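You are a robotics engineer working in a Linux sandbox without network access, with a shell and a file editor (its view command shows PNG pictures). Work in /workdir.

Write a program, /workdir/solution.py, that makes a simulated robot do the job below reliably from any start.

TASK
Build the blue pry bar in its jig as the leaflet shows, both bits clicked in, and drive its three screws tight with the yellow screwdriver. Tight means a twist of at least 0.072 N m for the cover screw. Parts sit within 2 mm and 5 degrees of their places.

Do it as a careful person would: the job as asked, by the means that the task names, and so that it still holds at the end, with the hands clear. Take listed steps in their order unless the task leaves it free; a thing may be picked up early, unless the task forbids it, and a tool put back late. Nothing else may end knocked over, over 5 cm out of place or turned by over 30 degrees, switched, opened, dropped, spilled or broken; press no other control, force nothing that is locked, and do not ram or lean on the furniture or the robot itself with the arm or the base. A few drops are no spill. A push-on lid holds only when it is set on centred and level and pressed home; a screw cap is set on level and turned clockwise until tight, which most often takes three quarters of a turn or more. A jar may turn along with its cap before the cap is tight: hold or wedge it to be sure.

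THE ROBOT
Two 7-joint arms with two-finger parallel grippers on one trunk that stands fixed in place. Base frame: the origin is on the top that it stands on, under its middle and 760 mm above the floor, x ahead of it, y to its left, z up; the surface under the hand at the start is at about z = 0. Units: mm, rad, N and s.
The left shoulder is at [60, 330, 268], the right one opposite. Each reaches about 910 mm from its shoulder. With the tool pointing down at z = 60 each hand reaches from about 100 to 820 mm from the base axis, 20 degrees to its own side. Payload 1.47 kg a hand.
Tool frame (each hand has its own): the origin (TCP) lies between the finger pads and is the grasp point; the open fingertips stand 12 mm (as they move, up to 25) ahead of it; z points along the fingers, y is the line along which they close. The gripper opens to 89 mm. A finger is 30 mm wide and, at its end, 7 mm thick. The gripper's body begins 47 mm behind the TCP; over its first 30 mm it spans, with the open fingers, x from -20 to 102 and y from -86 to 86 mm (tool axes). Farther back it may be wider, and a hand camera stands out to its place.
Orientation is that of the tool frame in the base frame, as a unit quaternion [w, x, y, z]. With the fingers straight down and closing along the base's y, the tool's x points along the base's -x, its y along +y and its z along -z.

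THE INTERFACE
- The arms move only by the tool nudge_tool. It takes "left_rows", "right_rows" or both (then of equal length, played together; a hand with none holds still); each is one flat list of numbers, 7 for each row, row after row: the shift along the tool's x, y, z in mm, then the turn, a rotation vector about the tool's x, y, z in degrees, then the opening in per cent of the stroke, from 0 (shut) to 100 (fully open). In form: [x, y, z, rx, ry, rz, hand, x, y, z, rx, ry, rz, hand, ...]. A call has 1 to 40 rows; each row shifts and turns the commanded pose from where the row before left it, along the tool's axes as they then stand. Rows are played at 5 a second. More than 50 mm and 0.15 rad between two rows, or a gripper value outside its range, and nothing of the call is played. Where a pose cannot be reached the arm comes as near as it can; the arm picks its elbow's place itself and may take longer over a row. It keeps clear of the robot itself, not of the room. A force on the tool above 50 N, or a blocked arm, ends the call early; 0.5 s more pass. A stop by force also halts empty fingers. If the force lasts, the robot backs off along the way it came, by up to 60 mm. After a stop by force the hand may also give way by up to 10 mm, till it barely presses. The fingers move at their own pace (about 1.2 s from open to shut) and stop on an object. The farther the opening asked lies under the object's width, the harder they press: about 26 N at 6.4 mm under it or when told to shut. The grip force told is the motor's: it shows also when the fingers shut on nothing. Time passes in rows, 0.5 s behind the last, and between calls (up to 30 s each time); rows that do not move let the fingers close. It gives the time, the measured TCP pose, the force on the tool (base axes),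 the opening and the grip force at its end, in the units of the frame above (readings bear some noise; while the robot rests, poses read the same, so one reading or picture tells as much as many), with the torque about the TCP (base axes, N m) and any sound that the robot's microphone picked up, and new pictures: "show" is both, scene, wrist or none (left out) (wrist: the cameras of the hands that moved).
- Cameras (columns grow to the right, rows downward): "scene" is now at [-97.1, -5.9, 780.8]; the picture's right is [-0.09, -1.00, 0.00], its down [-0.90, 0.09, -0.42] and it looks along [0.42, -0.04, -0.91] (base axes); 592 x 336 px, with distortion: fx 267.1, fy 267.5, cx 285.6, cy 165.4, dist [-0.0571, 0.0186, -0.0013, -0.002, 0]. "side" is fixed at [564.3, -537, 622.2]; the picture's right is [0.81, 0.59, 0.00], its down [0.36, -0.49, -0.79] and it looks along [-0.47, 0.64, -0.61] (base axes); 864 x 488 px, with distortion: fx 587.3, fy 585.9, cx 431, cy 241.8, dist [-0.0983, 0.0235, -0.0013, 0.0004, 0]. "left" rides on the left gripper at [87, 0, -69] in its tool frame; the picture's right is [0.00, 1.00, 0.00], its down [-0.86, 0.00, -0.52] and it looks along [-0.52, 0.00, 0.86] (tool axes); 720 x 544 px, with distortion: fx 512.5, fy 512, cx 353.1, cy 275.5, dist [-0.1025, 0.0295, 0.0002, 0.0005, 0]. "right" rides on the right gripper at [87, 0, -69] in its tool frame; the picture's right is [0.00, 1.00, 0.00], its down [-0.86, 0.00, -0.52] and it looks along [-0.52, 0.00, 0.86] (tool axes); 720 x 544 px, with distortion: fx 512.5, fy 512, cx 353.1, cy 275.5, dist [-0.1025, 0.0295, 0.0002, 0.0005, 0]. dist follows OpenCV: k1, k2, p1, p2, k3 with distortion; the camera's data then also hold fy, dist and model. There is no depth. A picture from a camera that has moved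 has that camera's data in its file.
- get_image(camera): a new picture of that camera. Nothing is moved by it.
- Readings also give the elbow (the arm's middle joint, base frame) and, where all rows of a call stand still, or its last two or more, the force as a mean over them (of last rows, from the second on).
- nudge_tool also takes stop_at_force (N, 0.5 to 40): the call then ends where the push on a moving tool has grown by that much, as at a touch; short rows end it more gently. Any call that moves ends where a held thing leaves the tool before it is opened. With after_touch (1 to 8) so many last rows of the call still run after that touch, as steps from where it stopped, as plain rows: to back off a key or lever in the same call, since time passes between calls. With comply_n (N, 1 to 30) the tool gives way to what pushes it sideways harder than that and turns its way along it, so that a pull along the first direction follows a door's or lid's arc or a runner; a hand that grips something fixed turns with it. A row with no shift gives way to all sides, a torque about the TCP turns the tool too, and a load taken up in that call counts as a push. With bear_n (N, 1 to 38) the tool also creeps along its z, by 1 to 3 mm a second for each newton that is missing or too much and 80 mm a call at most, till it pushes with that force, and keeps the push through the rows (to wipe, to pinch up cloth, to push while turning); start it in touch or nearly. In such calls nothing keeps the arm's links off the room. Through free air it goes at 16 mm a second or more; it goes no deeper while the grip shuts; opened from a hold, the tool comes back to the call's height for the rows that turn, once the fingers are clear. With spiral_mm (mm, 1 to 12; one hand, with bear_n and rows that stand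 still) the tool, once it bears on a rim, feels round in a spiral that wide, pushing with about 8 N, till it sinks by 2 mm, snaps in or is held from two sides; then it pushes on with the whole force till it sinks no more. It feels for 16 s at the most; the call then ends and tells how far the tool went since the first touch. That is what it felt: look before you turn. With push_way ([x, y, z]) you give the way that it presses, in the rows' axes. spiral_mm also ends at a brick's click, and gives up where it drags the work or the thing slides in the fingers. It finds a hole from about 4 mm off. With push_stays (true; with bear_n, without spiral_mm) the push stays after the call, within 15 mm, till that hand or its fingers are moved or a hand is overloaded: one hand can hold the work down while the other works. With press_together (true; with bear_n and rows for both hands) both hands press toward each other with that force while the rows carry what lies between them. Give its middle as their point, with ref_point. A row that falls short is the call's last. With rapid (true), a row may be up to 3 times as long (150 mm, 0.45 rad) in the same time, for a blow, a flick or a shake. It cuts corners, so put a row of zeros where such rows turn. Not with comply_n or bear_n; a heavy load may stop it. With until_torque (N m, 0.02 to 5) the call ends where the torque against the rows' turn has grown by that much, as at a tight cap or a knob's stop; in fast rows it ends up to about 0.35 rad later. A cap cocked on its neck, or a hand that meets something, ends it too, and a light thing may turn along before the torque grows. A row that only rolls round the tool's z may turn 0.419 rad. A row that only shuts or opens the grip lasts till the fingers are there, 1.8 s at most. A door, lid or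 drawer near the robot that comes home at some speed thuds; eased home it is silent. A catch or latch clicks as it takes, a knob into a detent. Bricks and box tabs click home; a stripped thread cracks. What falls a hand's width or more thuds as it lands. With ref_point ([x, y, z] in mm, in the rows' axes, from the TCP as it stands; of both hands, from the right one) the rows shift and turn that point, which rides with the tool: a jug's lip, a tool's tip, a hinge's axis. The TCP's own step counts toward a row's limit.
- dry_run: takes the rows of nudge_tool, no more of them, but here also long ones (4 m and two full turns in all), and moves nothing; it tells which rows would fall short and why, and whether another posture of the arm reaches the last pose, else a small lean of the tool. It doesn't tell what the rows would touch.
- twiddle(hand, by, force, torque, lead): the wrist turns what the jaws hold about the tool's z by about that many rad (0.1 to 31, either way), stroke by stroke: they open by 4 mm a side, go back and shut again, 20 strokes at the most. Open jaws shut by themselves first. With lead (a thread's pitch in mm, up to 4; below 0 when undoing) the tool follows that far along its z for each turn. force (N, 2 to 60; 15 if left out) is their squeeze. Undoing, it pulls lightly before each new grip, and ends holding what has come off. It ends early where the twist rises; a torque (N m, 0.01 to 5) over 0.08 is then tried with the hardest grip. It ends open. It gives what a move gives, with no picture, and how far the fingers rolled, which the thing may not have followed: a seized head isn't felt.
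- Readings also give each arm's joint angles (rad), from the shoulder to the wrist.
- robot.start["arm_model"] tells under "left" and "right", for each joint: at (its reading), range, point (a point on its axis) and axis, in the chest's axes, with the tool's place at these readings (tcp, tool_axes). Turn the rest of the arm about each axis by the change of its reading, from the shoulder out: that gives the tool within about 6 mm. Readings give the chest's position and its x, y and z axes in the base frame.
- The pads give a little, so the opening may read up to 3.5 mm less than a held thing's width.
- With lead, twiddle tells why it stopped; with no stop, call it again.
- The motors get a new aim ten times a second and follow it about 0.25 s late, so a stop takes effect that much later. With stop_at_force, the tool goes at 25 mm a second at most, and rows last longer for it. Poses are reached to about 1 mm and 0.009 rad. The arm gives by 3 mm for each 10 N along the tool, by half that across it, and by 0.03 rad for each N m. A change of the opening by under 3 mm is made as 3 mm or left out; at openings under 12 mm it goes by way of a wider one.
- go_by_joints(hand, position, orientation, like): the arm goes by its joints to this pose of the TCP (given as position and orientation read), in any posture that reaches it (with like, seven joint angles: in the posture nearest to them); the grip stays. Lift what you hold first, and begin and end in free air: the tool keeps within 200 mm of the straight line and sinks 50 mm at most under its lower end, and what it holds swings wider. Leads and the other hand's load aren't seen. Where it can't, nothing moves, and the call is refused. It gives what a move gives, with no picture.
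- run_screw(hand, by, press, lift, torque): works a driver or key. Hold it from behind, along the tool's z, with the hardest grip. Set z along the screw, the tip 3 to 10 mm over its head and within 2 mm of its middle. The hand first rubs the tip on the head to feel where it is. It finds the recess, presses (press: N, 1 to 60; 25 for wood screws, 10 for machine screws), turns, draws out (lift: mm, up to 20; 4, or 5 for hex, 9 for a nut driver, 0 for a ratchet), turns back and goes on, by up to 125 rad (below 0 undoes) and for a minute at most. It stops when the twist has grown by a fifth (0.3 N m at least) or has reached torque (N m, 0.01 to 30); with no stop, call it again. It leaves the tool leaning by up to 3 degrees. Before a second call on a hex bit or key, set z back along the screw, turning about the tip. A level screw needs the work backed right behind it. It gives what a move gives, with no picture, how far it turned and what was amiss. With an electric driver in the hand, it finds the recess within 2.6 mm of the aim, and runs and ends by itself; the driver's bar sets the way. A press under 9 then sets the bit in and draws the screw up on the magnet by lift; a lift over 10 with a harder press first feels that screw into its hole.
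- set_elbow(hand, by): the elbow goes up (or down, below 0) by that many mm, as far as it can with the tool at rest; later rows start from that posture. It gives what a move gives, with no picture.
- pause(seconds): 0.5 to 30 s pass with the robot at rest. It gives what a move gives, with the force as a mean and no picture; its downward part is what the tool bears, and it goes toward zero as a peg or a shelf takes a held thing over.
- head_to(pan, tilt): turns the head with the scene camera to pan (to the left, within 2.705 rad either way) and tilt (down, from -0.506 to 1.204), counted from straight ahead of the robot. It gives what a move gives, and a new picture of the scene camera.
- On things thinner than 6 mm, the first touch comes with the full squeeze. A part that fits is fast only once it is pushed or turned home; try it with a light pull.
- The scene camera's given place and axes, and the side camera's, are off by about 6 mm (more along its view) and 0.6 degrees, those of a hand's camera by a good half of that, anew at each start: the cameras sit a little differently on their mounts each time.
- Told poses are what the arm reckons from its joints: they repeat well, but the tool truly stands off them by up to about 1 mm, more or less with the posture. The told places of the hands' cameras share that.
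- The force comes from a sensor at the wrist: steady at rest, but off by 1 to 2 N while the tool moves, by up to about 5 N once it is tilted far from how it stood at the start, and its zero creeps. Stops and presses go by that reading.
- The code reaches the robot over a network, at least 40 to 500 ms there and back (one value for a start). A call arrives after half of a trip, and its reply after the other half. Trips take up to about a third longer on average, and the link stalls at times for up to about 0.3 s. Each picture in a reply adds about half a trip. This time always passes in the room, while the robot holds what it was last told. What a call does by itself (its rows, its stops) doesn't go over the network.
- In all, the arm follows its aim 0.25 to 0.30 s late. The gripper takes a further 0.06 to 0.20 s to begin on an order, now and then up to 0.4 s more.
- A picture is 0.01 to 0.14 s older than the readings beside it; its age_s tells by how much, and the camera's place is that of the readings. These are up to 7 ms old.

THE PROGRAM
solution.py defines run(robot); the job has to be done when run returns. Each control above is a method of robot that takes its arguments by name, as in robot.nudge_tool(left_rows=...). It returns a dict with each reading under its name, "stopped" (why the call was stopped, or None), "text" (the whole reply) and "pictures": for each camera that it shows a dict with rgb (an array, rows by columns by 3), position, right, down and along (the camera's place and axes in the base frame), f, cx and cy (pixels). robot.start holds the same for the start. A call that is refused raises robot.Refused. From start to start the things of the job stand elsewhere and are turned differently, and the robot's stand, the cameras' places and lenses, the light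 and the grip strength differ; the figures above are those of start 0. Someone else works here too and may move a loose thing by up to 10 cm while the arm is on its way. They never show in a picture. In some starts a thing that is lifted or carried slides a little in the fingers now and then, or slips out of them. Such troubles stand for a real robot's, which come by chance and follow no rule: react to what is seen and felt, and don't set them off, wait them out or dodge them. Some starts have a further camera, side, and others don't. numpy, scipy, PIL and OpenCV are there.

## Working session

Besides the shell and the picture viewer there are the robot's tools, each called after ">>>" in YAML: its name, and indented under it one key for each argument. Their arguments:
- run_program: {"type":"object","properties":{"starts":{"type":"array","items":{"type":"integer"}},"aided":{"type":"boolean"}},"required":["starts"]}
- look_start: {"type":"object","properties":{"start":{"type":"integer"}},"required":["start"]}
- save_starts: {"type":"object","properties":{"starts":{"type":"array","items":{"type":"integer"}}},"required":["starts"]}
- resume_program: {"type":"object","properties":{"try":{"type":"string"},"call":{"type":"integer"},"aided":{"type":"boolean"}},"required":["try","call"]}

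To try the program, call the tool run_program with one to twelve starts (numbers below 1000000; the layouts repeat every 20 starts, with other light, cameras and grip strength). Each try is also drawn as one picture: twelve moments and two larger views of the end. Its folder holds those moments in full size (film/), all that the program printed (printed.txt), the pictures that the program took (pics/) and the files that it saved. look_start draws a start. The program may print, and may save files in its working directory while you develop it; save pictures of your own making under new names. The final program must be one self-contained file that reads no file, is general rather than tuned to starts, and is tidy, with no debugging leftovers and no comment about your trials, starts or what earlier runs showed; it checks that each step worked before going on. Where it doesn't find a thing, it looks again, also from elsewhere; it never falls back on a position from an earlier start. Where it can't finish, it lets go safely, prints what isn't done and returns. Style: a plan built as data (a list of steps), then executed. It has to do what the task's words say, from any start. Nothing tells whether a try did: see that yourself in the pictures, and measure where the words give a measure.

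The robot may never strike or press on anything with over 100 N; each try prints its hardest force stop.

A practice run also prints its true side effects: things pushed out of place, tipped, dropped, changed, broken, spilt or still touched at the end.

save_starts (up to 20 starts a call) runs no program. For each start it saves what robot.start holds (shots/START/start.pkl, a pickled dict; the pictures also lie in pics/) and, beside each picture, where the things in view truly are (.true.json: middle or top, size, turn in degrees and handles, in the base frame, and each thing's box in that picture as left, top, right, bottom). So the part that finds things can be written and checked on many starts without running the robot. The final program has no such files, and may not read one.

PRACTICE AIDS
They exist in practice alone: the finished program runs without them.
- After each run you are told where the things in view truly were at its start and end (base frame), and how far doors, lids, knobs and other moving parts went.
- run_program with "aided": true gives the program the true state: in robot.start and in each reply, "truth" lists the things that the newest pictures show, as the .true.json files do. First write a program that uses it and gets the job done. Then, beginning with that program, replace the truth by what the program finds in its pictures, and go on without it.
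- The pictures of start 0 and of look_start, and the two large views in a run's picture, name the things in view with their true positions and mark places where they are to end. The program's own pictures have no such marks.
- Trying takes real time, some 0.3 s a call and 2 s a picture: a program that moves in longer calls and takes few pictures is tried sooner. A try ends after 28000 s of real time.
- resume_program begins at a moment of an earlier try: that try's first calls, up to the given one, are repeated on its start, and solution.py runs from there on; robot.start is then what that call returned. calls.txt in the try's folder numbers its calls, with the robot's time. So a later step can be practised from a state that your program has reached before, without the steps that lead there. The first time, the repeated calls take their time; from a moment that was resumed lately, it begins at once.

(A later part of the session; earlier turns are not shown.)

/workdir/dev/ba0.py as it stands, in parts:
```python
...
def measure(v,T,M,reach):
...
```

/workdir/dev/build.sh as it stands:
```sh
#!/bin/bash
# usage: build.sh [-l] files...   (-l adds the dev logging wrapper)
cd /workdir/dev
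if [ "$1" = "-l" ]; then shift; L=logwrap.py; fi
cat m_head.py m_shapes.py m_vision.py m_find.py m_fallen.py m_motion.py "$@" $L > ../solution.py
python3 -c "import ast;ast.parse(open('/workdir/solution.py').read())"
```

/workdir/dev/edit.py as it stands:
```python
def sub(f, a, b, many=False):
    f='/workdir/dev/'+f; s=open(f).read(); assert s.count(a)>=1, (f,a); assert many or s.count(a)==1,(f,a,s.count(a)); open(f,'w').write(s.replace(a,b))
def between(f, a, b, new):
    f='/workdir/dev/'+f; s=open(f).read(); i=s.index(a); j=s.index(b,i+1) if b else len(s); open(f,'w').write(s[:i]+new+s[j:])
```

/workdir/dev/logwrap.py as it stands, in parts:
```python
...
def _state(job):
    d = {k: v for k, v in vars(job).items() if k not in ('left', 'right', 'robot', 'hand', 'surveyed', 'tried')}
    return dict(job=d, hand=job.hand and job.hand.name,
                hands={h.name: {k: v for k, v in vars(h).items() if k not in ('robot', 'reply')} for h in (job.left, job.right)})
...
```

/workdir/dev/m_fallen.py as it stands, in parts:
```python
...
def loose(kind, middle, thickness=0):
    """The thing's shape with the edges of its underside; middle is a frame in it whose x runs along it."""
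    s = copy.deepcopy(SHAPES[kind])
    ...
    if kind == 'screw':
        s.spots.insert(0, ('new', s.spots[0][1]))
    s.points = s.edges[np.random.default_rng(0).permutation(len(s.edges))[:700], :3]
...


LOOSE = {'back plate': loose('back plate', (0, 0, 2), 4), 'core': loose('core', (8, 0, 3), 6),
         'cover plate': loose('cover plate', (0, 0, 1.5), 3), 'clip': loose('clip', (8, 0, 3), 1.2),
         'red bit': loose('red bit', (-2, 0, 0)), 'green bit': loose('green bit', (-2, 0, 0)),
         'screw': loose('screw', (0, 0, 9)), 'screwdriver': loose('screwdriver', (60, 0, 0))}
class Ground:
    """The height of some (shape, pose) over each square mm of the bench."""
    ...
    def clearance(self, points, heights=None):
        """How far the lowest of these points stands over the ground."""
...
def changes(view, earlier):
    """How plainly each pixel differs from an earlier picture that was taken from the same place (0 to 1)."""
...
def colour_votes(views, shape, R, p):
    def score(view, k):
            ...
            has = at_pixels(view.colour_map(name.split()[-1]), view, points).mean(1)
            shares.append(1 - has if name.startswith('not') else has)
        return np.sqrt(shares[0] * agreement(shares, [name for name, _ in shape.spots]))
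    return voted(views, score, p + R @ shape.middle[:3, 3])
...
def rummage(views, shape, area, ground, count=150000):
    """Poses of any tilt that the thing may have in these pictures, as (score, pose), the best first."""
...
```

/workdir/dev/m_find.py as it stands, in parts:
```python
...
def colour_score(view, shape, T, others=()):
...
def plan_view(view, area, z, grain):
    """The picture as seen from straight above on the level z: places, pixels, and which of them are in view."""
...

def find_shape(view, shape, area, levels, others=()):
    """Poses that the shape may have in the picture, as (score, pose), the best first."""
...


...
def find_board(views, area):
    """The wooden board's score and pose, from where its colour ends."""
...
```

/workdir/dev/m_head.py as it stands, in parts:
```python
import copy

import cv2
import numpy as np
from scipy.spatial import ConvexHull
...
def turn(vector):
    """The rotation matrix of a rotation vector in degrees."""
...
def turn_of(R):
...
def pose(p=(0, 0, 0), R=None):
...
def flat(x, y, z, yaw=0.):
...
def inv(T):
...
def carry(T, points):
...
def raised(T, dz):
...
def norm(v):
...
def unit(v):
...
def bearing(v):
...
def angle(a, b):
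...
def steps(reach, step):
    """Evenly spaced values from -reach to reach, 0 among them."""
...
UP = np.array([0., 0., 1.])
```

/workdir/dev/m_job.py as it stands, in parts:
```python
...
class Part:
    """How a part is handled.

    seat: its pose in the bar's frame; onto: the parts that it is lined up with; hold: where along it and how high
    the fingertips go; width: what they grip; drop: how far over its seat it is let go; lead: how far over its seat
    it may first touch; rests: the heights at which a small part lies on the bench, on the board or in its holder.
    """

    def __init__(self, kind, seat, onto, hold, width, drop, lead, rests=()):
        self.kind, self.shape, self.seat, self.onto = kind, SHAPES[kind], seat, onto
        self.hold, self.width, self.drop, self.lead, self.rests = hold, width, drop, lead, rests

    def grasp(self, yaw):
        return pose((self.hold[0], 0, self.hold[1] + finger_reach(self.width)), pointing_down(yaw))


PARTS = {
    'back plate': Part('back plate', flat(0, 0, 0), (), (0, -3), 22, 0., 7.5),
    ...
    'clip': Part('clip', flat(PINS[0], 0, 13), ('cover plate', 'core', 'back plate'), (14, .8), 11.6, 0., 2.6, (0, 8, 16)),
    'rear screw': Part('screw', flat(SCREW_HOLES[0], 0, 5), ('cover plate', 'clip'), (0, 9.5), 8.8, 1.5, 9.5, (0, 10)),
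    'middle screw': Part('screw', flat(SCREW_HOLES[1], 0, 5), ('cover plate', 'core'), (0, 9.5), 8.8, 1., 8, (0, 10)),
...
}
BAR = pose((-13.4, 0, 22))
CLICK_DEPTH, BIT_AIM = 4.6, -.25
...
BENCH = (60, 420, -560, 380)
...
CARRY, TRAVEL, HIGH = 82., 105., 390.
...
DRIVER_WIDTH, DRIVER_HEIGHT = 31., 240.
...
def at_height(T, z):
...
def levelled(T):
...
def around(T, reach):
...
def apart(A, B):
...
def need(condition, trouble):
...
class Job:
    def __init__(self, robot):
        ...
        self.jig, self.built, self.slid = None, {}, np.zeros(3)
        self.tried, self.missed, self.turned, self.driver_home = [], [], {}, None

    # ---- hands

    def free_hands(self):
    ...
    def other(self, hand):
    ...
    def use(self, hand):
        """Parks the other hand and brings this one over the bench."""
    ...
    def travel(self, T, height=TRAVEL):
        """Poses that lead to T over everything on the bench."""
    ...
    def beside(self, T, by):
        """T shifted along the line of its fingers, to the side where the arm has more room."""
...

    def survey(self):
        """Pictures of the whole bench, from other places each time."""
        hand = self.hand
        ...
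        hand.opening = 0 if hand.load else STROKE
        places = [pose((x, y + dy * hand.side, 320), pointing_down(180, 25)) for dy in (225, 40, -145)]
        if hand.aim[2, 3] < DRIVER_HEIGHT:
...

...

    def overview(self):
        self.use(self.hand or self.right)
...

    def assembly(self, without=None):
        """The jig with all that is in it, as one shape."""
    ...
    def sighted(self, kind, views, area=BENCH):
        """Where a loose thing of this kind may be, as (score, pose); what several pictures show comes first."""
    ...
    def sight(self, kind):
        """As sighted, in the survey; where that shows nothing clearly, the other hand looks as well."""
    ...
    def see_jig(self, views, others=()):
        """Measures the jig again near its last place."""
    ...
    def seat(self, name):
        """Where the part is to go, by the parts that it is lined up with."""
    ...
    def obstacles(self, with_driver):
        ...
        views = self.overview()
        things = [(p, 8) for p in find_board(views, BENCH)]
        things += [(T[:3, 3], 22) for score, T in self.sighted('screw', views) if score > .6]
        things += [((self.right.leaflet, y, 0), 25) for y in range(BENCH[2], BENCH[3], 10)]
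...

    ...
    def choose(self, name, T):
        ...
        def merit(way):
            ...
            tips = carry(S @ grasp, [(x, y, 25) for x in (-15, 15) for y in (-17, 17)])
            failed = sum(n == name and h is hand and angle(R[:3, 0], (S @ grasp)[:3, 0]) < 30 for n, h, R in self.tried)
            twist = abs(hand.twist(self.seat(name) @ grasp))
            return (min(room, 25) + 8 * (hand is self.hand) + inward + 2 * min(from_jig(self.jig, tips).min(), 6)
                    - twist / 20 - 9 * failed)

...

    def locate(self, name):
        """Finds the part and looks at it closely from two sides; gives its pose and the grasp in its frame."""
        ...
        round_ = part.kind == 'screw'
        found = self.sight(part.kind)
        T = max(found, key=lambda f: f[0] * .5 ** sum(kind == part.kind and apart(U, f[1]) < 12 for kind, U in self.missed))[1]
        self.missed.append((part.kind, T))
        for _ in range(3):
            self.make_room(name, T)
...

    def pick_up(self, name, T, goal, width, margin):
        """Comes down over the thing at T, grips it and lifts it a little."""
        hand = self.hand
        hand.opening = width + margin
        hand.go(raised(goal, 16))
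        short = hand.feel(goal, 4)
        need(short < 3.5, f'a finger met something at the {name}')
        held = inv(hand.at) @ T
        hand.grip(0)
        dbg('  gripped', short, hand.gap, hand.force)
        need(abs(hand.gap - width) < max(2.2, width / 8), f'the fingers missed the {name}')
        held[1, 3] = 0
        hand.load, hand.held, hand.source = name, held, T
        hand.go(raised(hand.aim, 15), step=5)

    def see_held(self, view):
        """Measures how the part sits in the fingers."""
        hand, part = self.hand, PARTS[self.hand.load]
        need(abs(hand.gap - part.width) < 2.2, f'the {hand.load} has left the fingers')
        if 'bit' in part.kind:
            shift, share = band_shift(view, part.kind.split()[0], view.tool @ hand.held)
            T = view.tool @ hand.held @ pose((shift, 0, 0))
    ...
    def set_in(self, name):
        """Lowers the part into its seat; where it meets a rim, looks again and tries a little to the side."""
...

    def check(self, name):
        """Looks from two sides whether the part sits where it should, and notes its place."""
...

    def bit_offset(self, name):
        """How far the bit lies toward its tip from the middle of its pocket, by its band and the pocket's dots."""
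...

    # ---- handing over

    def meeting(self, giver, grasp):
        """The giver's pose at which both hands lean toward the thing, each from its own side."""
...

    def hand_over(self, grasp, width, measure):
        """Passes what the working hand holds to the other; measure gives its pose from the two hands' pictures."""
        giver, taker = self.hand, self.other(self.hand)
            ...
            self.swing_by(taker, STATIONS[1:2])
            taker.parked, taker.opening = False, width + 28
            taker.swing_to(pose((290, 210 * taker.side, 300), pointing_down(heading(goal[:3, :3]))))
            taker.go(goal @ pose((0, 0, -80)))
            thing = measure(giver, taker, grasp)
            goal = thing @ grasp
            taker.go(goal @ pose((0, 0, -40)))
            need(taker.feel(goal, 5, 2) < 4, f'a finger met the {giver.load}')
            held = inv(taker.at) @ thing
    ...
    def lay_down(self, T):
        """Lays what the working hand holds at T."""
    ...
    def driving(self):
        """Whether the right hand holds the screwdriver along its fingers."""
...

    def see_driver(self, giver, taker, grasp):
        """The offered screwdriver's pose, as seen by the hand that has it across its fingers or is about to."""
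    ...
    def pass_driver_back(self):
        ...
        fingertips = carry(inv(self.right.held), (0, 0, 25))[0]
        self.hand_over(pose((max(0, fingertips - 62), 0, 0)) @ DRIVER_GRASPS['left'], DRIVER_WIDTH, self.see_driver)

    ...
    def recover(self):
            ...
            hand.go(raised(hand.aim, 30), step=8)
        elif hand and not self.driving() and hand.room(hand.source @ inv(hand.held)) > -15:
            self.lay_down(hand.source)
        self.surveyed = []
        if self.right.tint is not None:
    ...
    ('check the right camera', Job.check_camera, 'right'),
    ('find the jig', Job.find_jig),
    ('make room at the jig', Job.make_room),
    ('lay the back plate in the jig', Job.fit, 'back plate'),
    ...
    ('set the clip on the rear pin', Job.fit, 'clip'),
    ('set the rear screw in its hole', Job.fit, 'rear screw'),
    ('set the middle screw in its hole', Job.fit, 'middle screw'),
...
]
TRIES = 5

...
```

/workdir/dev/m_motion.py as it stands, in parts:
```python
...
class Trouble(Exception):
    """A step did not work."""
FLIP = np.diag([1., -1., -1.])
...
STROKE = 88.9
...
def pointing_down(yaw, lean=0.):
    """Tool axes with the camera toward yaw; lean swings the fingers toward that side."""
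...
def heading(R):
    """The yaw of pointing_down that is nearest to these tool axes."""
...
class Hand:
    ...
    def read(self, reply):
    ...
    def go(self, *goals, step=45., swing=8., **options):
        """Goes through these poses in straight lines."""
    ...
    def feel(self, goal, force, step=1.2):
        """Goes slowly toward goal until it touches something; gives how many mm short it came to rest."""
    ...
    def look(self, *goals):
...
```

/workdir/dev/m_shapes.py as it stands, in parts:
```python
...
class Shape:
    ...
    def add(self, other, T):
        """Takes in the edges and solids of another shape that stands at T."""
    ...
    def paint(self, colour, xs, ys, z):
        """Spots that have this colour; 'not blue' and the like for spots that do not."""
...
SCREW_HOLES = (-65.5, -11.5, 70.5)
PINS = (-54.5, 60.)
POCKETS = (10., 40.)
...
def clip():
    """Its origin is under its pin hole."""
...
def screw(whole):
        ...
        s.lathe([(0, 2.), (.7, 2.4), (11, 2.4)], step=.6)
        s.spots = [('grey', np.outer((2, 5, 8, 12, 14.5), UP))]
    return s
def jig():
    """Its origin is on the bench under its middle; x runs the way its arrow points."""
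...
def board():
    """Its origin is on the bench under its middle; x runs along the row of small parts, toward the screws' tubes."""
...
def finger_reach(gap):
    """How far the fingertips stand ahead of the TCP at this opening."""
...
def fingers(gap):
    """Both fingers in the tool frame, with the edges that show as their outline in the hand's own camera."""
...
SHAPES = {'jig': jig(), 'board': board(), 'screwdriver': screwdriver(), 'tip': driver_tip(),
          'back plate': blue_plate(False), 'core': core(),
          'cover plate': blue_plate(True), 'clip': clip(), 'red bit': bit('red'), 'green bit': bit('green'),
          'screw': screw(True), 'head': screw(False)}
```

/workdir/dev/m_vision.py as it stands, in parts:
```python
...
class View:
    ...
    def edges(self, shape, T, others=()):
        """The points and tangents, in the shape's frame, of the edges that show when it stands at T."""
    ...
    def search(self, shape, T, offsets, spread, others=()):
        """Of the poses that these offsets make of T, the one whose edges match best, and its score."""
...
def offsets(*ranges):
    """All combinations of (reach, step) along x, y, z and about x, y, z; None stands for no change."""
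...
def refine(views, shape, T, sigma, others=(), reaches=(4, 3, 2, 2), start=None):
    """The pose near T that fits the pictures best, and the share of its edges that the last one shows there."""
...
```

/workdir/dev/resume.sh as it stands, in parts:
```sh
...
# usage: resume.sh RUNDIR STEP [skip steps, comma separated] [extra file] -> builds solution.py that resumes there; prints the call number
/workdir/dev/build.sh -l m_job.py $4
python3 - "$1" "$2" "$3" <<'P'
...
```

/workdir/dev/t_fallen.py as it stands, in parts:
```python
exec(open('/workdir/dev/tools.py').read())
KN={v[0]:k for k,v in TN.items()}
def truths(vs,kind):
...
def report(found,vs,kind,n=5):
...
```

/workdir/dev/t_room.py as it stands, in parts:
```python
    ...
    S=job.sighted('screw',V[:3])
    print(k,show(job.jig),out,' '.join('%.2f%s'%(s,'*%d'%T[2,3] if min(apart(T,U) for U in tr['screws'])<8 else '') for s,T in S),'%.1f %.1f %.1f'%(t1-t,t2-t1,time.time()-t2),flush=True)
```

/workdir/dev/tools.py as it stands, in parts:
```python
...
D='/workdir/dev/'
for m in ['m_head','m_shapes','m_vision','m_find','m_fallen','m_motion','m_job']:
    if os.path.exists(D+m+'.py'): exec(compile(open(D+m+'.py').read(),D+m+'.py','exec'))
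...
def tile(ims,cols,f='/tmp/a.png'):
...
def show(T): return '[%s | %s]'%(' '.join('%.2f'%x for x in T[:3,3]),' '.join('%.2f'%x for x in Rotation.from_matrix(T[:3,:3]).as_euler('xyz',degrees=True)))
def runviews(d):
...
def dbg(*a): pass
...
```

```bash
cd /workdir; cp dev/m_job.py dev/m_job_v3.py; cat > dev/m_grasp.py <<'E'


# ---------------------------------------------------------------- gripping a thing that lies anyhow

Grip = namedtuple('Grip', 'thing tool width margin bite usual')
FINGER_RIM = np.array([(x, 0, 0) for x in steps(15, 1.5)] + [(x, 0, z) for x in (-15, 15) for z in np.arange(-30, 0, 1.5)])


def squared(shape, T, y):
    """The pose of a round thing, turned about its axis till its y is nearest to this direction."""
    axis, y = shape.middle[:3, 0], y @ T[:3, :3]
    return T @ pose(R=turn(shape.round * axis * bearing((y[1], np.cross((0, 1, 0), y) @ axis))))


def hand_points(width, margin):
    """Points that the hand takes up as it shuts on this width, from so much wider; the origin is at the fingertips."""
    xs, ys = np.linspace(-1, 1, 13) * (14 + margin / 3), width / 2 + np.linspace(1.5, 7 + margin / 1.5, 5)
    return np.array([(x, side * (y + 3 * (z < -15)), z) for x in xs for y in ys for side in (-1, 1) for z in (0, -6, -16, -32)]
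                    + [(x, y, -66) for x in range(-20, 105, 10) for y in range(-85, 86, 10)])


def between_pads(points):
    """Of points in the fingertips' frame: how deep the pads take them, and their least and greatest y."""
    x, y, z = points[(abs(points[:, 0]) < 15) & (points[:, 2] < 0)].T
    if not len(x):
        return -np.inf, 0, 0
    deep = np.minimum(14.5 - abs(x), -1.5 - z)
    return min(deep[abs(y - side) < .25].max() for side in (y.min(), y.max())), y.min(), y.max()


def fingertip_poses(shape, T, part):
    """Where the fingertips might go, as (the thing's pose, theirs, whether the part is usually held so)."""
    M = T @ shape.middle
    yaws = bearing(M[:3, 0]) + np.arange(0, 360, 90 if abs(M[2, 0]) < .8 else 30)
    step = max(1, shape.length / 25)
    for yaw in yaws:
        S = squared(shape, T, pointing_down(yaw + 180)[:, 1])
        for lean in (-15, 0, 20, 40):
            for x in steps(15 + shape.length / 3, step):
                F = pose(M[:3, 3], pointing_down(yaw, lean)) @ pose((x, 0, 0))
                points = carry(inv(F) @ T, shape.points)
                zs = points[abs(points[:, 0]) < 15, 2]
                for z in {min(zs.min() + 7, zs.max() + 2), zs.max() + 2} if len(zs) else ():
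                    yield S, F @ pose((0, 0, z)), False
        if part and S[2, 2] > .75 and (part.kind == 'screw' or yaw == yaws[0]):
            for x in np.arange(*part.span, step):
                for flip in (0, 180):
                    yield S, S @ pose((x, 0, part.hold[1]), pointing_down(flip)), True


def grips(shape, T, part, ground):
    """Each way to grip the thing at T with the hand clear of the ground."""
    for S, F, usual in fingertip_poses(shape, T, part):
        bite, low, high = between_pads(carry(inv(F) @ T, shape.points))
        if bite < .3 or high - low > 62:
            continue
        F = F @ pose((0, (low + high) / 2, 0))
        for margin in (12, 6):
            back = np.arange(0, 5 + shape.width / 2, .5)
            blocked = ground.clearance(carry(F, hand_points(round(high - low), margin)) - back[:, None, None] * F[:3, 2]) < 0
            back = back[blocked].max(initial=-.5) + .5
            bite, first, last = between_pads(carry(inv(F) @ T, shape.points) + back * UP)
            if bite > .3 and last - first > high - low - 5:
                yield Grip(S, F @ pose((0, 0, -max(0, back - 1) - finger_reach(last - first))), last - first, margin, bite, usual)


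def second_grasp(part, held, width):
    """The usual grasp, moved clear of the fingers that have the part on its side or upside down; else None."""
    screw = part.kind == 'screw'
    if 'bit' in part.kind or angle(held[:3, 2], -UP) < (65 if screw else 100):
        return None
    x, _, z = carry(inv(held), FINGER_RIM + finger_reach(width) * UP).T
    xs, depth = np.arange(*part.span), part.hold[1] - 1.5 * screw
    clear = np.hypot((abs(x - xs[:, None]) - 15).clip(0), (depth - z).clip(0)).min(1) > (1.3 if screw else 4)
    if clear.any():
        return pose((min(xs[clear], key=lambda x: abs(x - part.hold[0])), 0, depth + finger_reach(part.width)), FLIP)
E
cat > /tmp/e1.py <<'E'
exec(open('/workdir/dev/edit.py').read())
sub('m_head.py','import copy\n','import copy\nfrom collections import Counter, namedtuple\nfrom functools import lru_cache\n')
sub('m_grasp.py','def hand_points','@lru_cache\ndef hand_points')
sub('build.sh','m_motion.py','m_motion.py m_grasp.py')
sub('tools.py',"'m_motion',","'m_motion','m_grasp',")
sub('m_shapes.py',"""        s.spots = [('grey', np.outer((2, 5, 8, 12, 14.5), UP))]""","""        s.paint('grey', [-2.4, 2.4], [-2.4, 2.4], 16)""")
sub('m_fallen.py',"""        s.spots.insert(0, ('new', s.spots[0][1]))""","""        s.spots = [(colour, np.outer((2, 5, 8, 12, 14.5), UP)) for colour in ('new', 'grey')]""")
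between('m_job.py','    seat: its pose','    def grasp(self','''    seat: its pose in the bar's frame; onto: the parts that it is lined up with; hold: where along it and how high
    the fingertips go; span: where along it they may go; width: what they grip; drop: how far over its seat it is
    let go; lead: how far over its seat it may first touch; rests: the heights at which a small part lies on the
    bench, on the board or in its holder.
    """

    def __init__(self, kind, seat, onto, hold, span, width, drop, lead, rests=()):
        self.kind, self.shape, self.seat, self.onto = kind, SHAPES[kind], seat, onto
        self.hold, self.span, self.width, self.drop, self.lead, self.rests = hold, span, width, drop, lead, rests

''')
between('m_job.py','PARTS = {','BAR = pose','''PLATES = ('back plate', 'core', 'cover plate')
BIT = ((-3, -3.8), (-9, 4), 7.3, .8, 1.5, (3.2, 11.2, 19.2))
SCREW = ((0, 10.5), (-9, 10), 8.8)
PARTS = {
    'back plate': Part('back plate', flat(0, 0, 0), (), (0, -3), (-20, 29), 22, 0., 7.5),
    'core': Part('core', flat(0, 0, 4), PLATES[:1], (8, -2), (-20, 29), 22, 2., 11.3),
    'red bit': Part('red bit', flat(POCKETS[0], 0, 13), ('core',), *BIT),
    'green bit': Part('green bit', flat(POCKETS[1], 0, 13, 180), ('core',), *BIT),
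    'cover plate': Part('cover plate', flat(0, 0, 10), PLATES[:2], (0, -2.3), (-20, 29), 22, 2.3, 5.3),
    'clip': Part('clip', flat(PINS[0], 0, 13), PLATES, (14, .8), (6, 37), 11.6, 0., 2.6, (0, 8, 16)),
    'rear screw': Part('screw', flat(SCREW_HOLES[0], 0, 5), ('cover plate', 'clip'), *SCREW, 1.5, 9.5, (0, 10)),
    'middle screw': Part('screw', flat(SCREW_HOLES[1], 0, 5), PLATES[1:], *SCREW, 1., 8, (0, 10)),
    'front screw': Part('screw', flat(SCREW_HOLES[2], 0, 5), PLATES[1:], *SCREW, 1., 8, (0, 10)),
}
''')
sub('m_job.py',"""        self.tried, self.missed, self.turned, self.driver_home = [], [], {}, None
""","""        self.tried, self.missed, self.turned, self.driver_home = [], [], {}, None
        self.board, self.earlier, self.doubts = None, [], Counter()
""")
sub('m_job.py','''    def survey(self):
        """Pictures of the whole bench, from other places each time."""''','''    def survey(self, places=None):
        """Pictures of the whole bench, from these places or from other ones each time."""''')
sub('m_job.py',"places = [pose((x, y + dy","places = places or [pose((x, y + dy")
sub('m_job.py',"""    def overview(self):""",'''    def note_bench(self):
        """Keeps pictures of the bench, against which a small thing shows once it has fallen."""
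        self.use(self.right)
        self.earlier.insert(0, self.survey() if self.built else self.overview())

    def overview(self):''')
sub('m_job.py',"""        things = [(p, 8) for p in find_board(views, BENCH)]
""","""        things = [(p, 8) for p in carry(find_board(views, BENCH)[1], SHAPES['board'].edges[:, :3])]
""")
sub('m_job.py','''        T = max(found, key=lambda f: f[0] * .5 ** sum(kind == part.kind and apart(U, f[1]) < 12 for kind, U in self.missed))[1]
        self.missed.append((part.kind, T))
''','''        T = self.likeliest(part.kind, self.sight(part.kind))
''')
sub('m_job.py',"""        found = self.sight(part.kind)
        T = self.like""","        T = self.like")
sub('m_job.py','''    def locate(self, name):''','''    def likeliest(self, kind, found):
        """The best of these (score, pose), counting less what has led to nothing; it is noted as such until it is confirmed."""
        T = max(found, key=lambda f: f[0] * .5 ** sum(k == kind and apart(U, f[1]) < 12 for k, U in self.missed))[1]
        self.missed.append((kind, T))
        return T

    def failures(self, name, hand, G):
        return sum(n == name and h is hand and apart(G, U) < 25 and angle(U[:3, 0], G[:3, 0]) < 15 for n, h, U in self.tried)

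    def locate(self, name):''')
sub('m_job.py',"""            failed = sum(n == name and h is hand and angle(R[:3, 0], (S @ grasp)[:3, 0]) < 30 for n, h, R in self.tried)
""","")
sub('m_job.py',"- twist / 20 - 9 * failed)","- twist / 20 - 9 * self.failures(name, hand, S @ grasp))")
between('m_job.py','    def pick_up(','    def see_held','''    def pick_up(self, name, T, goal, width, margin):
        """Comes down over the thing at T, grips it and lifts it a little. A screw's tube is wider than its head."""
        hand = self.hand
        hand.opening = width + margin
        hand.go(goal @ pose((0, 0, -16)))
        short = hand.feel(goal, 4)
        need(short < 3.5, f'a finger met something at the {name}')
        held = inv(hand.at) @ T
        hand.grip(0)
        if width == SCREW[2] and hand.gap > width + .15:
            hand.grip(width + margin)
            hand.go(raised(hand.at, 1.5))
            held = inv(hand.at) @ T
            hand.grip(0)
        dbg('  gripped', short, hand.gap, hand.force, hand.at)
        need(abs(hand.gap - width) < max(2.2, width / 8), f'the fingers missed the {name}')
        held[1, 3] = (inv(goal) @ T)[1, 3]
        hand.load, hand.held, hand.source = name, held, T
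        hand.go(raised(hand.aim, 15), step=5)

''')
between('m_job.py','    def check(self','    def bit_offset','''    def seated(self, name):
        """Looks from two sides whether the part sits where it should, and if so notes its place."""
        part, hand, over = PARTS[name], self.hand, self.over(name)
        hand.opening = STROKE
        views = [hand.look(*self.travel(self.beside(over, 45), CARRY)), hand.look(over)]
        self.see_jig(views, [(part.shape, self.seat(name))])
        rest = [(self.assembly(), self.jig)]
        sigma = (1.5, 1.5, 2, .01, .01, .01) if part.kind == 'screw' else (1.5, 1.5, 2, 1, 1, 2)
        T, share = max((refine(views, part.shape, raised(self.seat(name), dz), sigma, rest) for dz in (0, 2, 4)), key=lambda t: t[1])
        off, colour = inv(self.seat(name)) @ T, colour_score(views[1], part.shape, T)
        dbg('  placed', share, colour, off, inv(self.jig @ BAR @ part.seat) @ T)
        if (share > .3 and colour > .45 and norm(off[:2, 3]) < 1.9 and abs(off[2, 3]) < (3.5 if part.width < 10 else 1.8)
                and norm(turn_of(off[:3, :3])) < 5):
            self.built[name] = at_height(levelled(inv(self.jig) @ T), (BAR @ part.seat)[2, 3])
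        return name in self.built

    def fit(self, name):
        """Takes the part from where it lies ready or, after a mishap or two vain looks, from wherever it is."""
        part = PARTS[name]
        self.doubts[name] += 1
        if self.doubts[name] < 3:
            T, grasp = self.locate(name)
            self.doubts[name] = 2
            self.pick_up(name, T, raised(T @ grasp, 2.7 * (name == 'back plate' and abs(T[2, 3] - 16) > 1.5)), part.width, 10)
            self.emptied[name] = T
        else:
            self.use(max(self.ways(name, self.seat(name), self.jig), key=lambda w: min(w[0], 20) + 5 * (w[1] is self.hand))[1])
            if self.seated(name):
                return
            self.retrieve(name)
        self.set_in(name)
        need(self.seated(name), f'the {name} is not in its seat')

''')
sub('m_job.py','''    # ---- handing over
''','''    # ---- things that have fallen

    def scene(self, name, views):
        """The loose things on the bench but this one, as (shape, pose)."""
        self.board = find_board(views, BENCH)[1]
        kinds = {part.kind for other, part in PARTS.items() if other not in (name, *self.built)} | {'screwdriver'} - {name}
        return [(SHAPES[kind], T) for kind in kinds
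                for score, T in self.sighted(kind, views)[:3 if kind == 'screw' else 1] if score > .7]

    def ground(self, things, T=None):
        """The jig, the board and these things, less any at T."""
        return Ground([(self.assembly(), self.jig), (SHAPES['board'], self.board)]
                      + [(shape, U) for shape, U in things if T is None or norm((T - U)[:3, 3]) > 9])

    def fits_seat(self, name, hand, held):
        """The part's pose in this hand if the arm can bring it to its seat so, else None."""
        turns = (0, 180) if PARTS[name].kind == 'screw' else (0,)
        held = max((held @ flat(0, 0, 0, a) for a in turns), key=lambda H: hand.room(self.seat(name) @ inv(H)))
        return held if hand.room(self.seat(name) @ inv(held)) > 0 else None

    def best_grip(self, name, T, ground, looked=None):
        """The hand and the grip that are surest and lead to the seat soonest; looked is the tool's pose for the last picture."""
        part = PARTS.get(name)
        shape = LOOSE[part.kind if part else name]
        ranked = []
        for grip in grips(shape, T, part, ground):
            held = inv(grip.tool) @ grip.thing
            off = norm((carry(held, shape.middle[:3, 3]))[0])
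            worth = (3 * min(grip.bite, 2.5) + grip.margin / 2 - angle(grip.tool[:3, 2], -UP) / 10 - 6 * off / (20 + shape.length / 4)
                     + 12 * (grip.usual or part is not None and second_grasp(part, held, grip.width) is not None))
            ranked.append((worth, grip, held))

        def merit(way):
            hand, (worth, grip, held) = way
            room = hand.room(grip.tool, raised(grip.tool, 50))
            seen = looked is not None and hand is self.hand and angle(looked[:3, 1], grip.tool[:3, 1]) < 25
            return (worth + min(room, 0) * 9 + min(room, 20) / 5 + (hand is self.hand) + 2 * seen - 7 * self.failures(name, hand, grip.tool)
                    - 10 * (grip.usual and self.fits_seat(name, hand, held) is None))

        ways = [(hand, way) for hand in self.free_hands() for way in ranked]
        hand, (worth, grip, _) = max(ways, key=merit, default=(None, (0, None, None)))
        dbg('  grip', len(ranked), hand and hand.name, worth, *(grip[1:] if grip else ()))
        return hand, grip

    def look_closely(self, shape, T, yaw):
        """Three pictures of the thing at T, with the hand turned alike for all."""
        hand, small = self.hand, shape.length < 60
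        over = pose((*carry(T, shape.middle[:3, 3])[:2], TRAVEL - 10 if small else 160), pointing_down(yaw))
        sides = [over @ pose((x if small else 10, y, 0)) for x in (-45, 0) for y in (-40, 40)]
        hand.opening = STROKE
        places = sorted(sides, key=lambda P: hand.room(P) < 5)[:2] + [over]
        return [hand.look(*self.travel(P, CARRY)) for P in places if hand.room(P) > -10]

    def trace(self, name):
        """Finds the thing however it lies and brings a hand over it; gives the way to grip it."""
        kind = PARTS[name].kind if name in PARTS else name
        shape = LOOSE[kind]
        if kind == 'screw':
            self.use(self.right)
            for view, earlier in zip(self.survey([view.tool for view in self.earlier[0]]), self.earlier[0]):
                view.cache['new'] = changes(view, earlier).clip(.1)
        things = self.scene(name, self.overview())
        found = rummage(self.surveyed, shape, (BENCH[0], self.right.leaflet, *BENCH[2:]), self.ground(things))
        dbg(kind, 'rummaged', *sum(found[:4], ()))
        T, score, looked, self.surveyed = self.likeliest(kind, found), 0, None, []
        for _ in range(4):
            hand, grip = self.best_grip(name, T, self.ground(things, T), looked)
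            if looked is not None and grip and hand is self.hand and angle(looked[:3, 1], grip.tool[:3, 1]) < 25:
                self.missed.pop()
                return grip
            hand, yaw = (hand, heading(grip.tool[:3, :3])) if grip else max(
                ((hand, yaw) for hand in self.free_hands() for yaw in range(0, 360, 45)),
                key=lambda w: min(w[0].room(pose((*T[:2, 3], CARRY), pointing_down(w[1]))), 30)
                - 30 * (looked is not None and angle(looked[:3, 1], pointing_down(w[1])[:, 1]) < 60))
            self.use(hand)
            views = self.look_closely(shape, T, yaw)
            need(views, f'the {name} lies out of reach')
            looked = views[-1].tool
            self.board, self.jig = (adjusted(views, *thing) for thing in ((SHAPES['board'], self.board), (self.assembly(), self.jig)))
            found = rummage(views, shape, around(T @ shape.middle, shape.length / 2 + 12), self.ground(things, T))
            dbg('  close', *sum(found[:3], ()))
            score, T = found[0]
            if score < .2:
                self.doubts[name], self.earlier = 1, self.earlier[::-1]
                raise Trouble(f'the {name} is not in sight')
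        raise Trouble(f'the {name} lies where the fingers cannot take it')

    def put_aside(self):
        """Lays the part that the working hand holds on the board, as nearly level as the hand can tilt it."""
        hand = self.hand
        shape = LOOSE[PARTS[hand.load].kind]
        along = (hand.held @ shape.middle)[:3, 0]
        up = unit(np.cross(along, np.cross((.02, 0, -1), along))) if shape.round else hand.held[:3, 2]
        tilted = pose(R=FLIP @ turn(unit(np.cross(up, -UP)) * min(angle(up, -UP), 24 + 12 * max(0, up[0]))))
        M = tilted @ hand.held @ shape.middle
        y, rest = (-21, 16) if hand.load in PLATES else (-4, 8)
        z = max(rest - carry(tilted @ hand.held, shape.points)[:, 2].min(),
                8 - carry(tilted, fingers(hand.gap + 8).corners)[:, 2].min())
        goals = [levelled(at_height(self.board, 0)) @ flat(-6, y, z, a - bearing(M[:3, 0])) @ pose(M[:3, 3] * (-1, -1, 0)) @ tilted
                 for a in (0, 180)]
        self.lay_down(max(goals, key=hand.room) @ hand.held)

    def retrieve(self, name):
        """Gets a part that lies anyhow into a hand as its seat needs it, by way of the other hand or of the board."""
        part = PARTS[name]
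        for _ in range(4):
            grip = self.trace(name)
            self.tried.append((name, self.hand, grip.tool))
            try:
                self.pick_up(name, grip.thing, grip.tool, grip.width, grip.margin)
            finally:
                self.hand.source = None
            grasp = second_grasp(part, self.hand.held, grip.width)
            if grasp is not None:
                def room(G):
                    fits = self.fits_seat(name, self.other(self.hand), inv(G)) is not None
                    return min(self.meeting(self.hand, G)[0], 10) + 10 * fits
                self.hand_over(max((grasp @ flat(0, 0, 0, a) for a in (0, 180)), key=room), part.width, 8)
            held = self.fits_seat(name, self.hand, self.hand.held) if grip.usual or grasp is not None else None
            if held is not None:
                self.hand.held = held
                return
            self.put_aside()
        raise Trouble(f'the {name} does not come to lie the right way')

    # ---- handing over
''')
sub('m_job.py','''    def hand_over(self, grasp, width, measure):
        """Passes what the working hand holds to the other; measure gives its pose from the two hands' pictures."""''','''    def hand_over(self, grasp, width=DRIVER_WIDTH, margin=28):
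        """Passes what the working hand holds to the other, which comes with its fingers so much wider."""''')
sub('m_job.py',"False, width + 28","False, width + margin")
sub('m_job.py',"thing = measure(giver, taker, grasp)","thing = self.see_driver(giver, taker) if giver.load == 'screwdriver' else giver.at @ giver.held")
sub('m_job.py',"def see_driver(self, giver, taker, grasp)","def see_driver(self, giver, taker)")
sub('m_job.py',", DRIVER_WIDTH, self.see_driver)",")",True)
sub('m_job.py',"""            need(taker.feel(goal, 5, 2) < 4,""","""            need(taker.feel(goal, 3.5, 2) < 4,""")
sub('m_job.py',"""        elif hand and not self.driving() and hand.room(hand.source @ inv(hand.held)) > -15:
            self.lay_down(hand.source)
""","""        elif hand and hand.source is None:
            self.put_aside()
        elif hand and not self.driving() and hand.room(hand.source @ inv(hand.held)) > -15:
            self.doubts[hand.load] = 0
            self.lay_down(hand.source)
""")
sub('m_job.py',"""    ('find the jig', Job.find_jig),
""","""    ('look over the bench', Job.note_bench),
    ('find the jig', Job.find_jig),
""")
sub('m_job.py',"""    ('set the rear screw in""","""    ('look over the bench again', Job.note_bench),
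    ('set the rear screw in""")
sub('m_job.py','TRIES = 5','TRIES = 8')
sub('m_find.py','def find_shape(','''def adjusted(views, shape, T):
    """The level pose near T that these close pictures show, or T if they show too little of the shape."""
    start = views[-1].search(shape, T, offsets((4, .7), (4, .7), None, None, None, None), 2)[0]
    near, share = refine(views, shape, T, (2, 2, .5, .05, .05, .5), start=start)
    return near if share > .35 else T


def find_shape(''')
sub('logwrap.py',"'surveyed', 'tried')}","'surveyed', 'tried', 'earlier')}")
E
python3 /tmp/e1.py && dev/build.sh -l m_job.py
cat > dev/t_trace.py <<'E'
exec(open('/workdir/dev/t_fallen.py').read())
class R0: pass
def mock(V):
    r=R0(); r.start=dict(V[0].reply); j=Job(r)
    st=[v.reply['state'] for v in V if v.reply.get('state')][-1]
    j.jig=st['job']['jig']; j.left.leaflet=j.right.leaflet=st['hands']['right']['leaflet']
    return j
def load(d):
    V=runviews('/workdir/runs/'+d); M={v.hand:(v.reply['mounts'][v.hand],v.reply['tints'][v.hand]) for v in V}
    for v in V: v.camera=v.tool@M[v.hand][0]; v.tint=M[v.hand][1]
    S=[v for v in V if v.tool[2,3]>300 and angle(v.tool[:3,2],-UP)>20]
    return V,[S[k:k+3] for k in range(0,len(S)-2,3)]
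E
cat > /tmp/t.py <<'E'
exec(open('/workdir/dev/t_trace.py').read())
d=sys.argv[1]
V,S=load(d); j=mock(V); R=[s for s in S if s[0].hand=='right']
print(d,[(s[0].n,s[0].tool[:2,3].round()) for s in R])
for name,vs in (('rear screw',R[1]),('red bit',R[1]),('green bit',R[1]),('clip',R[1]),('back plate',R[-1]),('core',R[-1]),('cover plate',R[-1])):
    kind=PARTS[name].kind; t=time.time()
    if kind=='screw':
        for v,e in zip(vs,R[0]): v.cache['new']=changes(v,e).clip(.1)
    things=j.scene(name,vs); t1=time.time(); g=j.ground(things); t2=time.time()
    found=rummage(vs,LOOSE[kind],(60,j.right.leaflet,-560,380),g)
    print(name,'things',len(things),'%.1f %.1f %.1f'%(t1-t,t2-t1,time.time()-t2)); report(found,vs,kind,6 if kind=='screw' else 2)
E
export OMP_NUM_THREADS=1; (timeout 560 python3 /tmp/t.py 030_start3 > /tmp/o3.txt 2>&1 &  timeout 560 python3 /tmp/t.py 030_start5 > /tmp/o5.txt 2>&1; wait); cat /tmp/o3.txt /tmp/o5.txt
```

```text
030_start3 [(16, array([ 291., -264.])), (92, array([ 260., -215.])), (127, array([ 305., -235.]))]
rear screw things 9 24.4 0.1 4.9
   0.579 [207.  56.   9.] tilt 177 yaw -153 | d=1.6 tilt 180 96.0
   0.553 [205. -26.   9.] tilt 179 yaw -116 | d=1.3 tilt 180 28.0
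red bit things 8 20.9 0.1 4.7
   0.476 [191. 125.  15.] tilt 87 yaw -59 | d=4.4 tilt 180 -55.0
   0.219 [192. 126.  23.] tilt 89 yaw -58 | d=12.1 tilt 180 -55.0
green bit things 8 20.3 0.1 5.5
   0.536 [206.  78.  12.] tilt 129 yaw -55 | d=2.5 tilt 60 126.0
   0.398 [203.  84.  14.] tilt 125 yaw 128 | d=6.7 tilt 60 126.0
clip things 8 19.6 0.1 10.1
   0.557 [200. 203.  19.] tilt 4 yaw -96 | d=1.0 tilt 0 -96.0
   0.478 [199. 198.  26.] tilt 32 yaw -94 | d=9.5 tilt 0 -96.0
back plate things 7 23.8 0.1 12.3
   0.446 [226.  80.  20.] tilt 4 yaw -82 | d=3.0 tilt 8 -83.0
   0.376 [280.  55.  27.] tilt 96 yaw 86 | d=58.7 tilt 8 -83.0
core things 8 26.0 0.1 13.0
   0.389 [263.  97.  16.] tilt 1 yaw -92 | d=1.5 tilt 9 -92.0
   0.261 [378. -81.  18.] tilt 71 yaw 91 | d=213.1 tilt 9 -92.0
cover plate things 7 23.3 0.1 14.9
   0.586 [278.  56.  14.] tilt 22 yaw -94 | d=0.9 tilt 21 -94.0
   0.350 [275.   8.  10.] tilt 22 yaw 86 | d=49.4 tilt 21 -94.0
030_start5 [(16, array([ 291., -265.])), (92, array([ 260., -216.])), (137, array([ 305., -236.]))]
rear screw things 7 26.8 0.0 4.6
   0.472 [182. -67.   8.] tilt 161 yaw 104 | d=27.6 tilt 78 -82.0
   0.455 [187. -82.   8.] tilt 173 yaw -160 | d=37.1 tilt 78 -82.0
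   0.443 [325.  -3.  19.] tilt 146 yaw -69 | d=128.7 tilt 78 -57.0
   0.400 [359. 105.  12.] tilt 153 yaw -49 | d=213.1 tilt 78 -57.0
   0.310 [ 344. -321.    9.] tilt 106 yaw -175 | d=246.2 tilt 78 26.0
red bit things 6 24.3 0.1 5.6
   0.449 [223. -75.   9.] tilt 120 yaw -110 | d=3.4 tilt 31 -106.0
   0.282 [302.  53.  25.] tilt 39 yaw -87 | d=149.7 tilt 31 -106.0
green bit things 6 23.2 0.1 7.8
   0.514 [184. -74.   3.] tilt 118 yaw 111 | d=2.4 tilt 120 -67.0
   0.183 [302.  27.  25.] tilt 55 yaw 114 | d=157.2 tilt 120 -67.0
clip things 6 21.8 0.1 11.7
   0.547 [207. -18.  21.] tilt 22 yaw -92 | d=1.9 tilt 25 -92.0
   0.447 [208. -17.  28.] tilt 13 yaw -94 | d=7.2 tilt 25 -92.0
back plate things 4 25.1 0.1 15.1
   0.576 [255. -26.  20.] tilt 146 yaw -88 | d=1.3 tilt 147 -88.0
   0.438 [309.  -1.  24.] tilt 104 yaw 95 | d=60.9 tilt 147 -88.0
core things 5 25.9 0.1 12.3
   0.298 [377. -39.  25.] tilt 73 yaw -93 | d=122.0 tilt 6 -94.0
   0.297 [ 380. -163.   14.] tilt 74 yaw -90 | d=148.4 tilt 6 -94.0
cover plate things 4 25.4 0.0 15.7
   0.489 [309.   2.  20.] tilt 50 yaw -86 | d=5.0 tilt 30 -87.0
   0.457 [308.   2.  26.] tilt 50 yaw -86 | d=10.8 tilt 30 -87.0
```

```bash
cd /workdir; cat > /tmp/t.py <<'E'
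exec(open('/workdir/dev/t_trace.py').read())
ims=[]
for d in ('030_start5','030_start6','030_start3','030_start1'):
    V,S=load(d); R=[s for s in S if s[0].hand=='right']; vs=R[-1]
    plans=[plan_view(v,(110,400,-260,240),12,.8) for v in vs]
    k=np.argmax([s.sum() for _,_,s in plans]); ims.append(np.uint8(plans[k][1]*plans[k][2][...,None]))
    print(d,[(t['centre'],t['tilt']) for t in truths(vs,'core')])
tile(ims,2)
E
OMP_NUM_THREADS=1 python3 /tmp/t.py
```

```text
030_start5 [([261.0, -75.0, 13.0], 6)]
030_start6 [([288.0, -21.0, 19.0], 8)]
030_start3 [([263.0, 98.0, 17.0], 9)]
030_start1 [([280.0, 49.0, 19.0], 0)]
```

View /tmp/a.png

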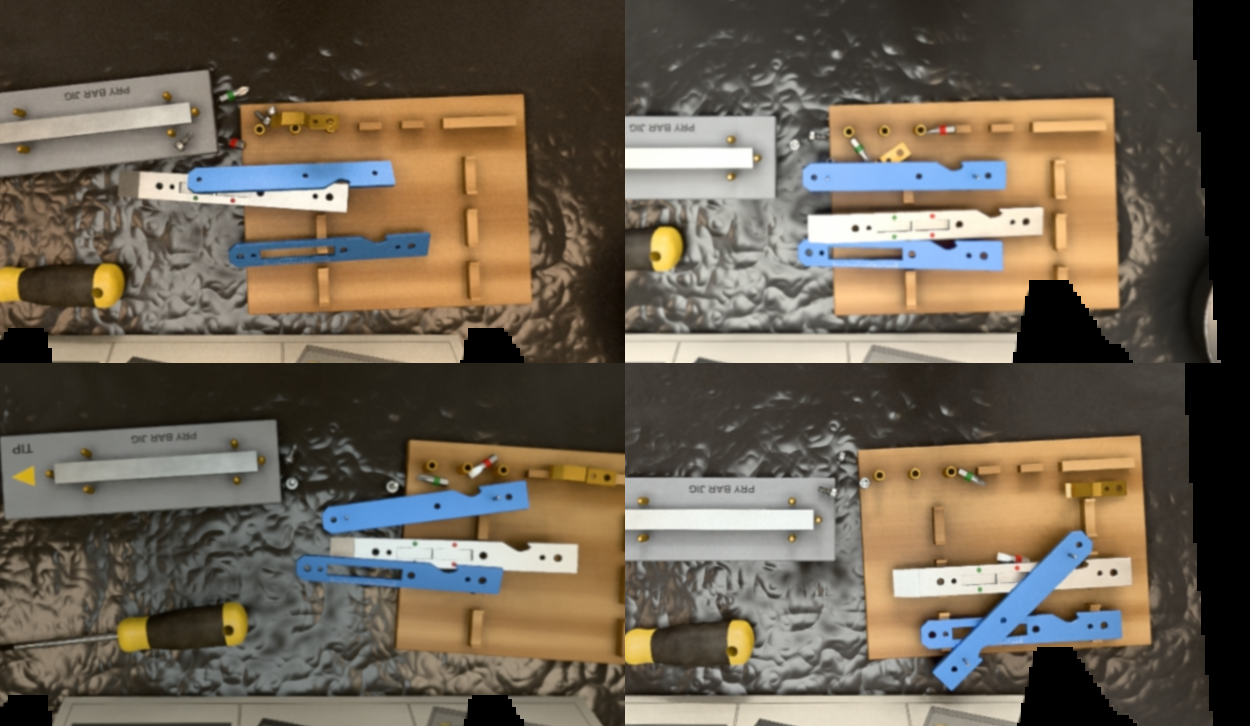

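```bash
cd /workdir/runs; for d in 028_start61 029_start101 029_start113 029_start104 030_start1 030_start3 030_start5 030_start6 031_start13; do echo $d $(stat -c %y $d/solution.py $d/film.png $d/state00.pkl $d/dbg.txt | cut -c12-19) $(tail -1 $d/calls.txt | cut -c1-60) $(grep cpu $d/dbg.txt | tail -1 | sed 's/.*cpu/cpu/'); done; stat -c %y /workdir/dev/x_meet.py; ls /tmp/bash_jobs.*/ -lt | head -20
```

```text
028_start61 11:58:55 00:00:00 11:58:56 12:32:12 351 1205.6 s run_screw cpu 59
029_start101 12:55:06 00:00:00 12:55:07 13:30:47 364 1172.3 s go_by_joints cpu 82
029_start113 12:55:05 00:00:00 12:55:06 13:28:58 354 1146.8 s go_by_joints cpu 85
029_start104 12:55:06 00:00:00 12:55:07 12:57:34 61 170.7 s go_by_joints cpu 37
030_start1 13:36:25 00:00:00 13:36:26 13:44:55 171 526.5 s nudge_tool cpu 77
030_start3 13:36:29 00:00:00 13:36:30 13:42:15 138 367.0 s nudge_tool cpu 42
030_start5 13:36:30 00:00:00 13:36:30 13:42:28 148 373.4 s nudge_tool cpu 44
030_start6 13:36:29 00:00:00 13:36:30 13:43:29 158 447.2 s nudge_tool cpu 56
031_start13 14:09:29 00:00:00 14:09:30 14:12:51 103 256.5 s nudge_tool cpu 1
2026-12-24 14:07:54.482044717 +0000
total 8
drwx------ 2 agent agent 4096 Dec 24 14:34 79bbbdd2d2f7
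drwx------ 2 agent agent 4096 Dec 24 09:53 295e19f32c9a
```

```bash
cd /workdir; cat > /tmp/e1.py <<'E'
exec(open('/workdir/dev/edit.py').read())
sub('m_fallen.py',"""            shares.append(1 - has if name.startswith('not') else has)
""","""            if name in ('red', 'green') and not shape.round:
                has[R[k, 2, 2] < 0] = .6
            shares.append(1 - has if name.startswith('not') else has)
""")
between('m_job.py','    def scene(self','    def ground(','''    def neighbours(self, name, views, T):
        """The other loose things around T, as (shape, pose)."""
        kinds = {part.kind for other, part in PARTS.items() if other not in (name, *self.built)} | {'screwdriver'} - {name}
        reach = {kind: 90 + LOOSE[kind].length / 2 for kind in sorted(kinds)}
        return [(SHAPES[kind], U) for kind in reach
                for score, U in self.sighted(kind, views, around(T, reach[kind]))[:3 if kind == 'screw' else 1] if score > .7]

''')
sub('m_job.py',"def ground(self, things, T=None):","def ground(self, things=(), T=None):")
sub('m_job.py',"if T is None or norm((T - U)[:3, 3]) > 9","if norm((T - U)[:3, 3]) > 9")
between('m_job.py',"        things = self.scene(name, self.overview())","        for _ in range(4):\n            hand, grip","""        views, self.surveyed = self.overview(), []
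        self.board = find_board(views, BENCH)[1]
        found = rummage(views, shape, (BENCH[0], self.right.leaflet - 12, *BENCH[2:]), self.ground())
        dbg(kind, 'rummaged', *sum(found[:4], ()))
        T = self.likeliest(kind, [(score * (T[0, 3] < self.right.leaflet - 12), T) for score, T in found])
        things, looked = self.neighbours(name, views, T), None
""")
E
python3 /tmp/e1.py && dev/build.sh -l m_job.py
cat > /tmp/t.py <<'E'
exec(open('/workdir/dev/t_trace.py').read())
def dbg(*a): print('   ',*[show(x) if isinstance(x,np.ndarray) and x.shape==(4,4) else '%.2f'%x if isinstance(x,float) else x for x in a])
d=sys.argv[1]
V,S=load(d); j=mock(V); j.hand=j.right
j.seat=lambda n: j.jig@BAR@PARTS[n].seat
lines=open('/workdir/runs/'+d+'/dbg.txt').read().split('\n'); done=set()
for l in lines:
    if 'DROP' not in l: continue
    n=int(l.split()[0][1:]); name=l[l.index('DROP')+5:l.index(' [')]
    if n in done: continue
    done.add(n)
    vs=[v for v in V if n<=v.n<=n+2][1:]
    if len(vs)<2 or vs[1].tool[2,3]>200: continue
    kind=PARTS[name].kind; shape=LOOSE[kind]
    j.board=find_board(min(S,key=lambda s:abs(s[0].n-n)+50*(s[0].hand!=vs[0].hand)),BENCH)[1]
    tr=min(truths(vs,kind),key=lambda t:norm(t['centre'][:2]-vs[1].tool[:2,3]))
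    t=time.time(); j.board=adjusted(vs,SHAPES['board'],j.board); g=j.ground()
    found=rummage(vs,shape,around(pose(tr['centre']),shape.length/2+12),g); t1=time.time()
    print(name,n,'%.1fs'%(t1-t)); report(found,vs,kind,1)
    T=found[0][1]; j.hand=getattr(j,vs[0].hand); hand,grip=j.best_grip(name,T,g)
    if grip: print('      held',show(inv(grip.tool)@grip.thing),'second',(lambda G:G is not None and show(G))(second_grasp(PARTS[name],inv(grip.tool)@grip.thing,grip.width)),'%.1fs'%(time.time()-t1))
E
export OMP_NUM_THREADS=1; (timeout 560 python3 /tmp/t.py 030_start3 > /tmp/o3.txt 2>&1 &  timeout 560 python3 /tmp/t.py 030_start5 > /tmp/o5.txt 2>&1; wait); cat /tmp/o3.txt /tmp/o5.txt
```

```text
front screw 31 4.5s
   0.453 [206. -25.   9.] tilt 158 yaw -161 | d=1.3 tilt 180 28.0
Traceback (most recent call last):
  File "/tmp/t.py", line 20, in <module>
    T=found[0][1]; j.hand=getattr(j,vs[0].hand); hand,grip=j.best_grip(name,T,g)
                                                           ~~~~~~~~~~~^^^^^^^^^^
  File "/workdir/dev/m_job.py", line 576, in best_grip
    off = norm((carry(held, shape.middle[:3, 3]))[0])
  File "/workdir/dev/m_head.py", line 51, in norm
    return np.linalg.norm(v, axis=-1)
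           ~~~~~~~~~~~~~~^^^^^^^^^^^^
numpy.exceptions.AxisError: axis -1 is out of bounds for array of dimension 0
front screw 31 4.5s
   0.320 [ 225. -110.   24.] tilt 151 yaw 24 | d=7.2 tilt 78 26.0
Traceback (most recent call last):
  File "/tmp/t.py", line 20, in <module>
    T=found[0][1]; j.hand=getattr(j,vs[0].hand); hand,grip=j.best_grip(name,T,g)
                                                           ~~~~~~~~~~~^^^^^^^^^^
  File "/workdir/dev/m_job.py", line 576, in best_grip
    off = norm((carry(held, shape.middle[:3, 3]))[0])
  File "/workdir/dev/m_head.py", line 51, in norm
    return np.linalg.norm(v, axis=-1)
           ~~~~~~~~~~~~~~^^^^^^^^^^^^
numpy.exceptions.AxisError: axis -1 is out of bounds for array of dimension 0
```

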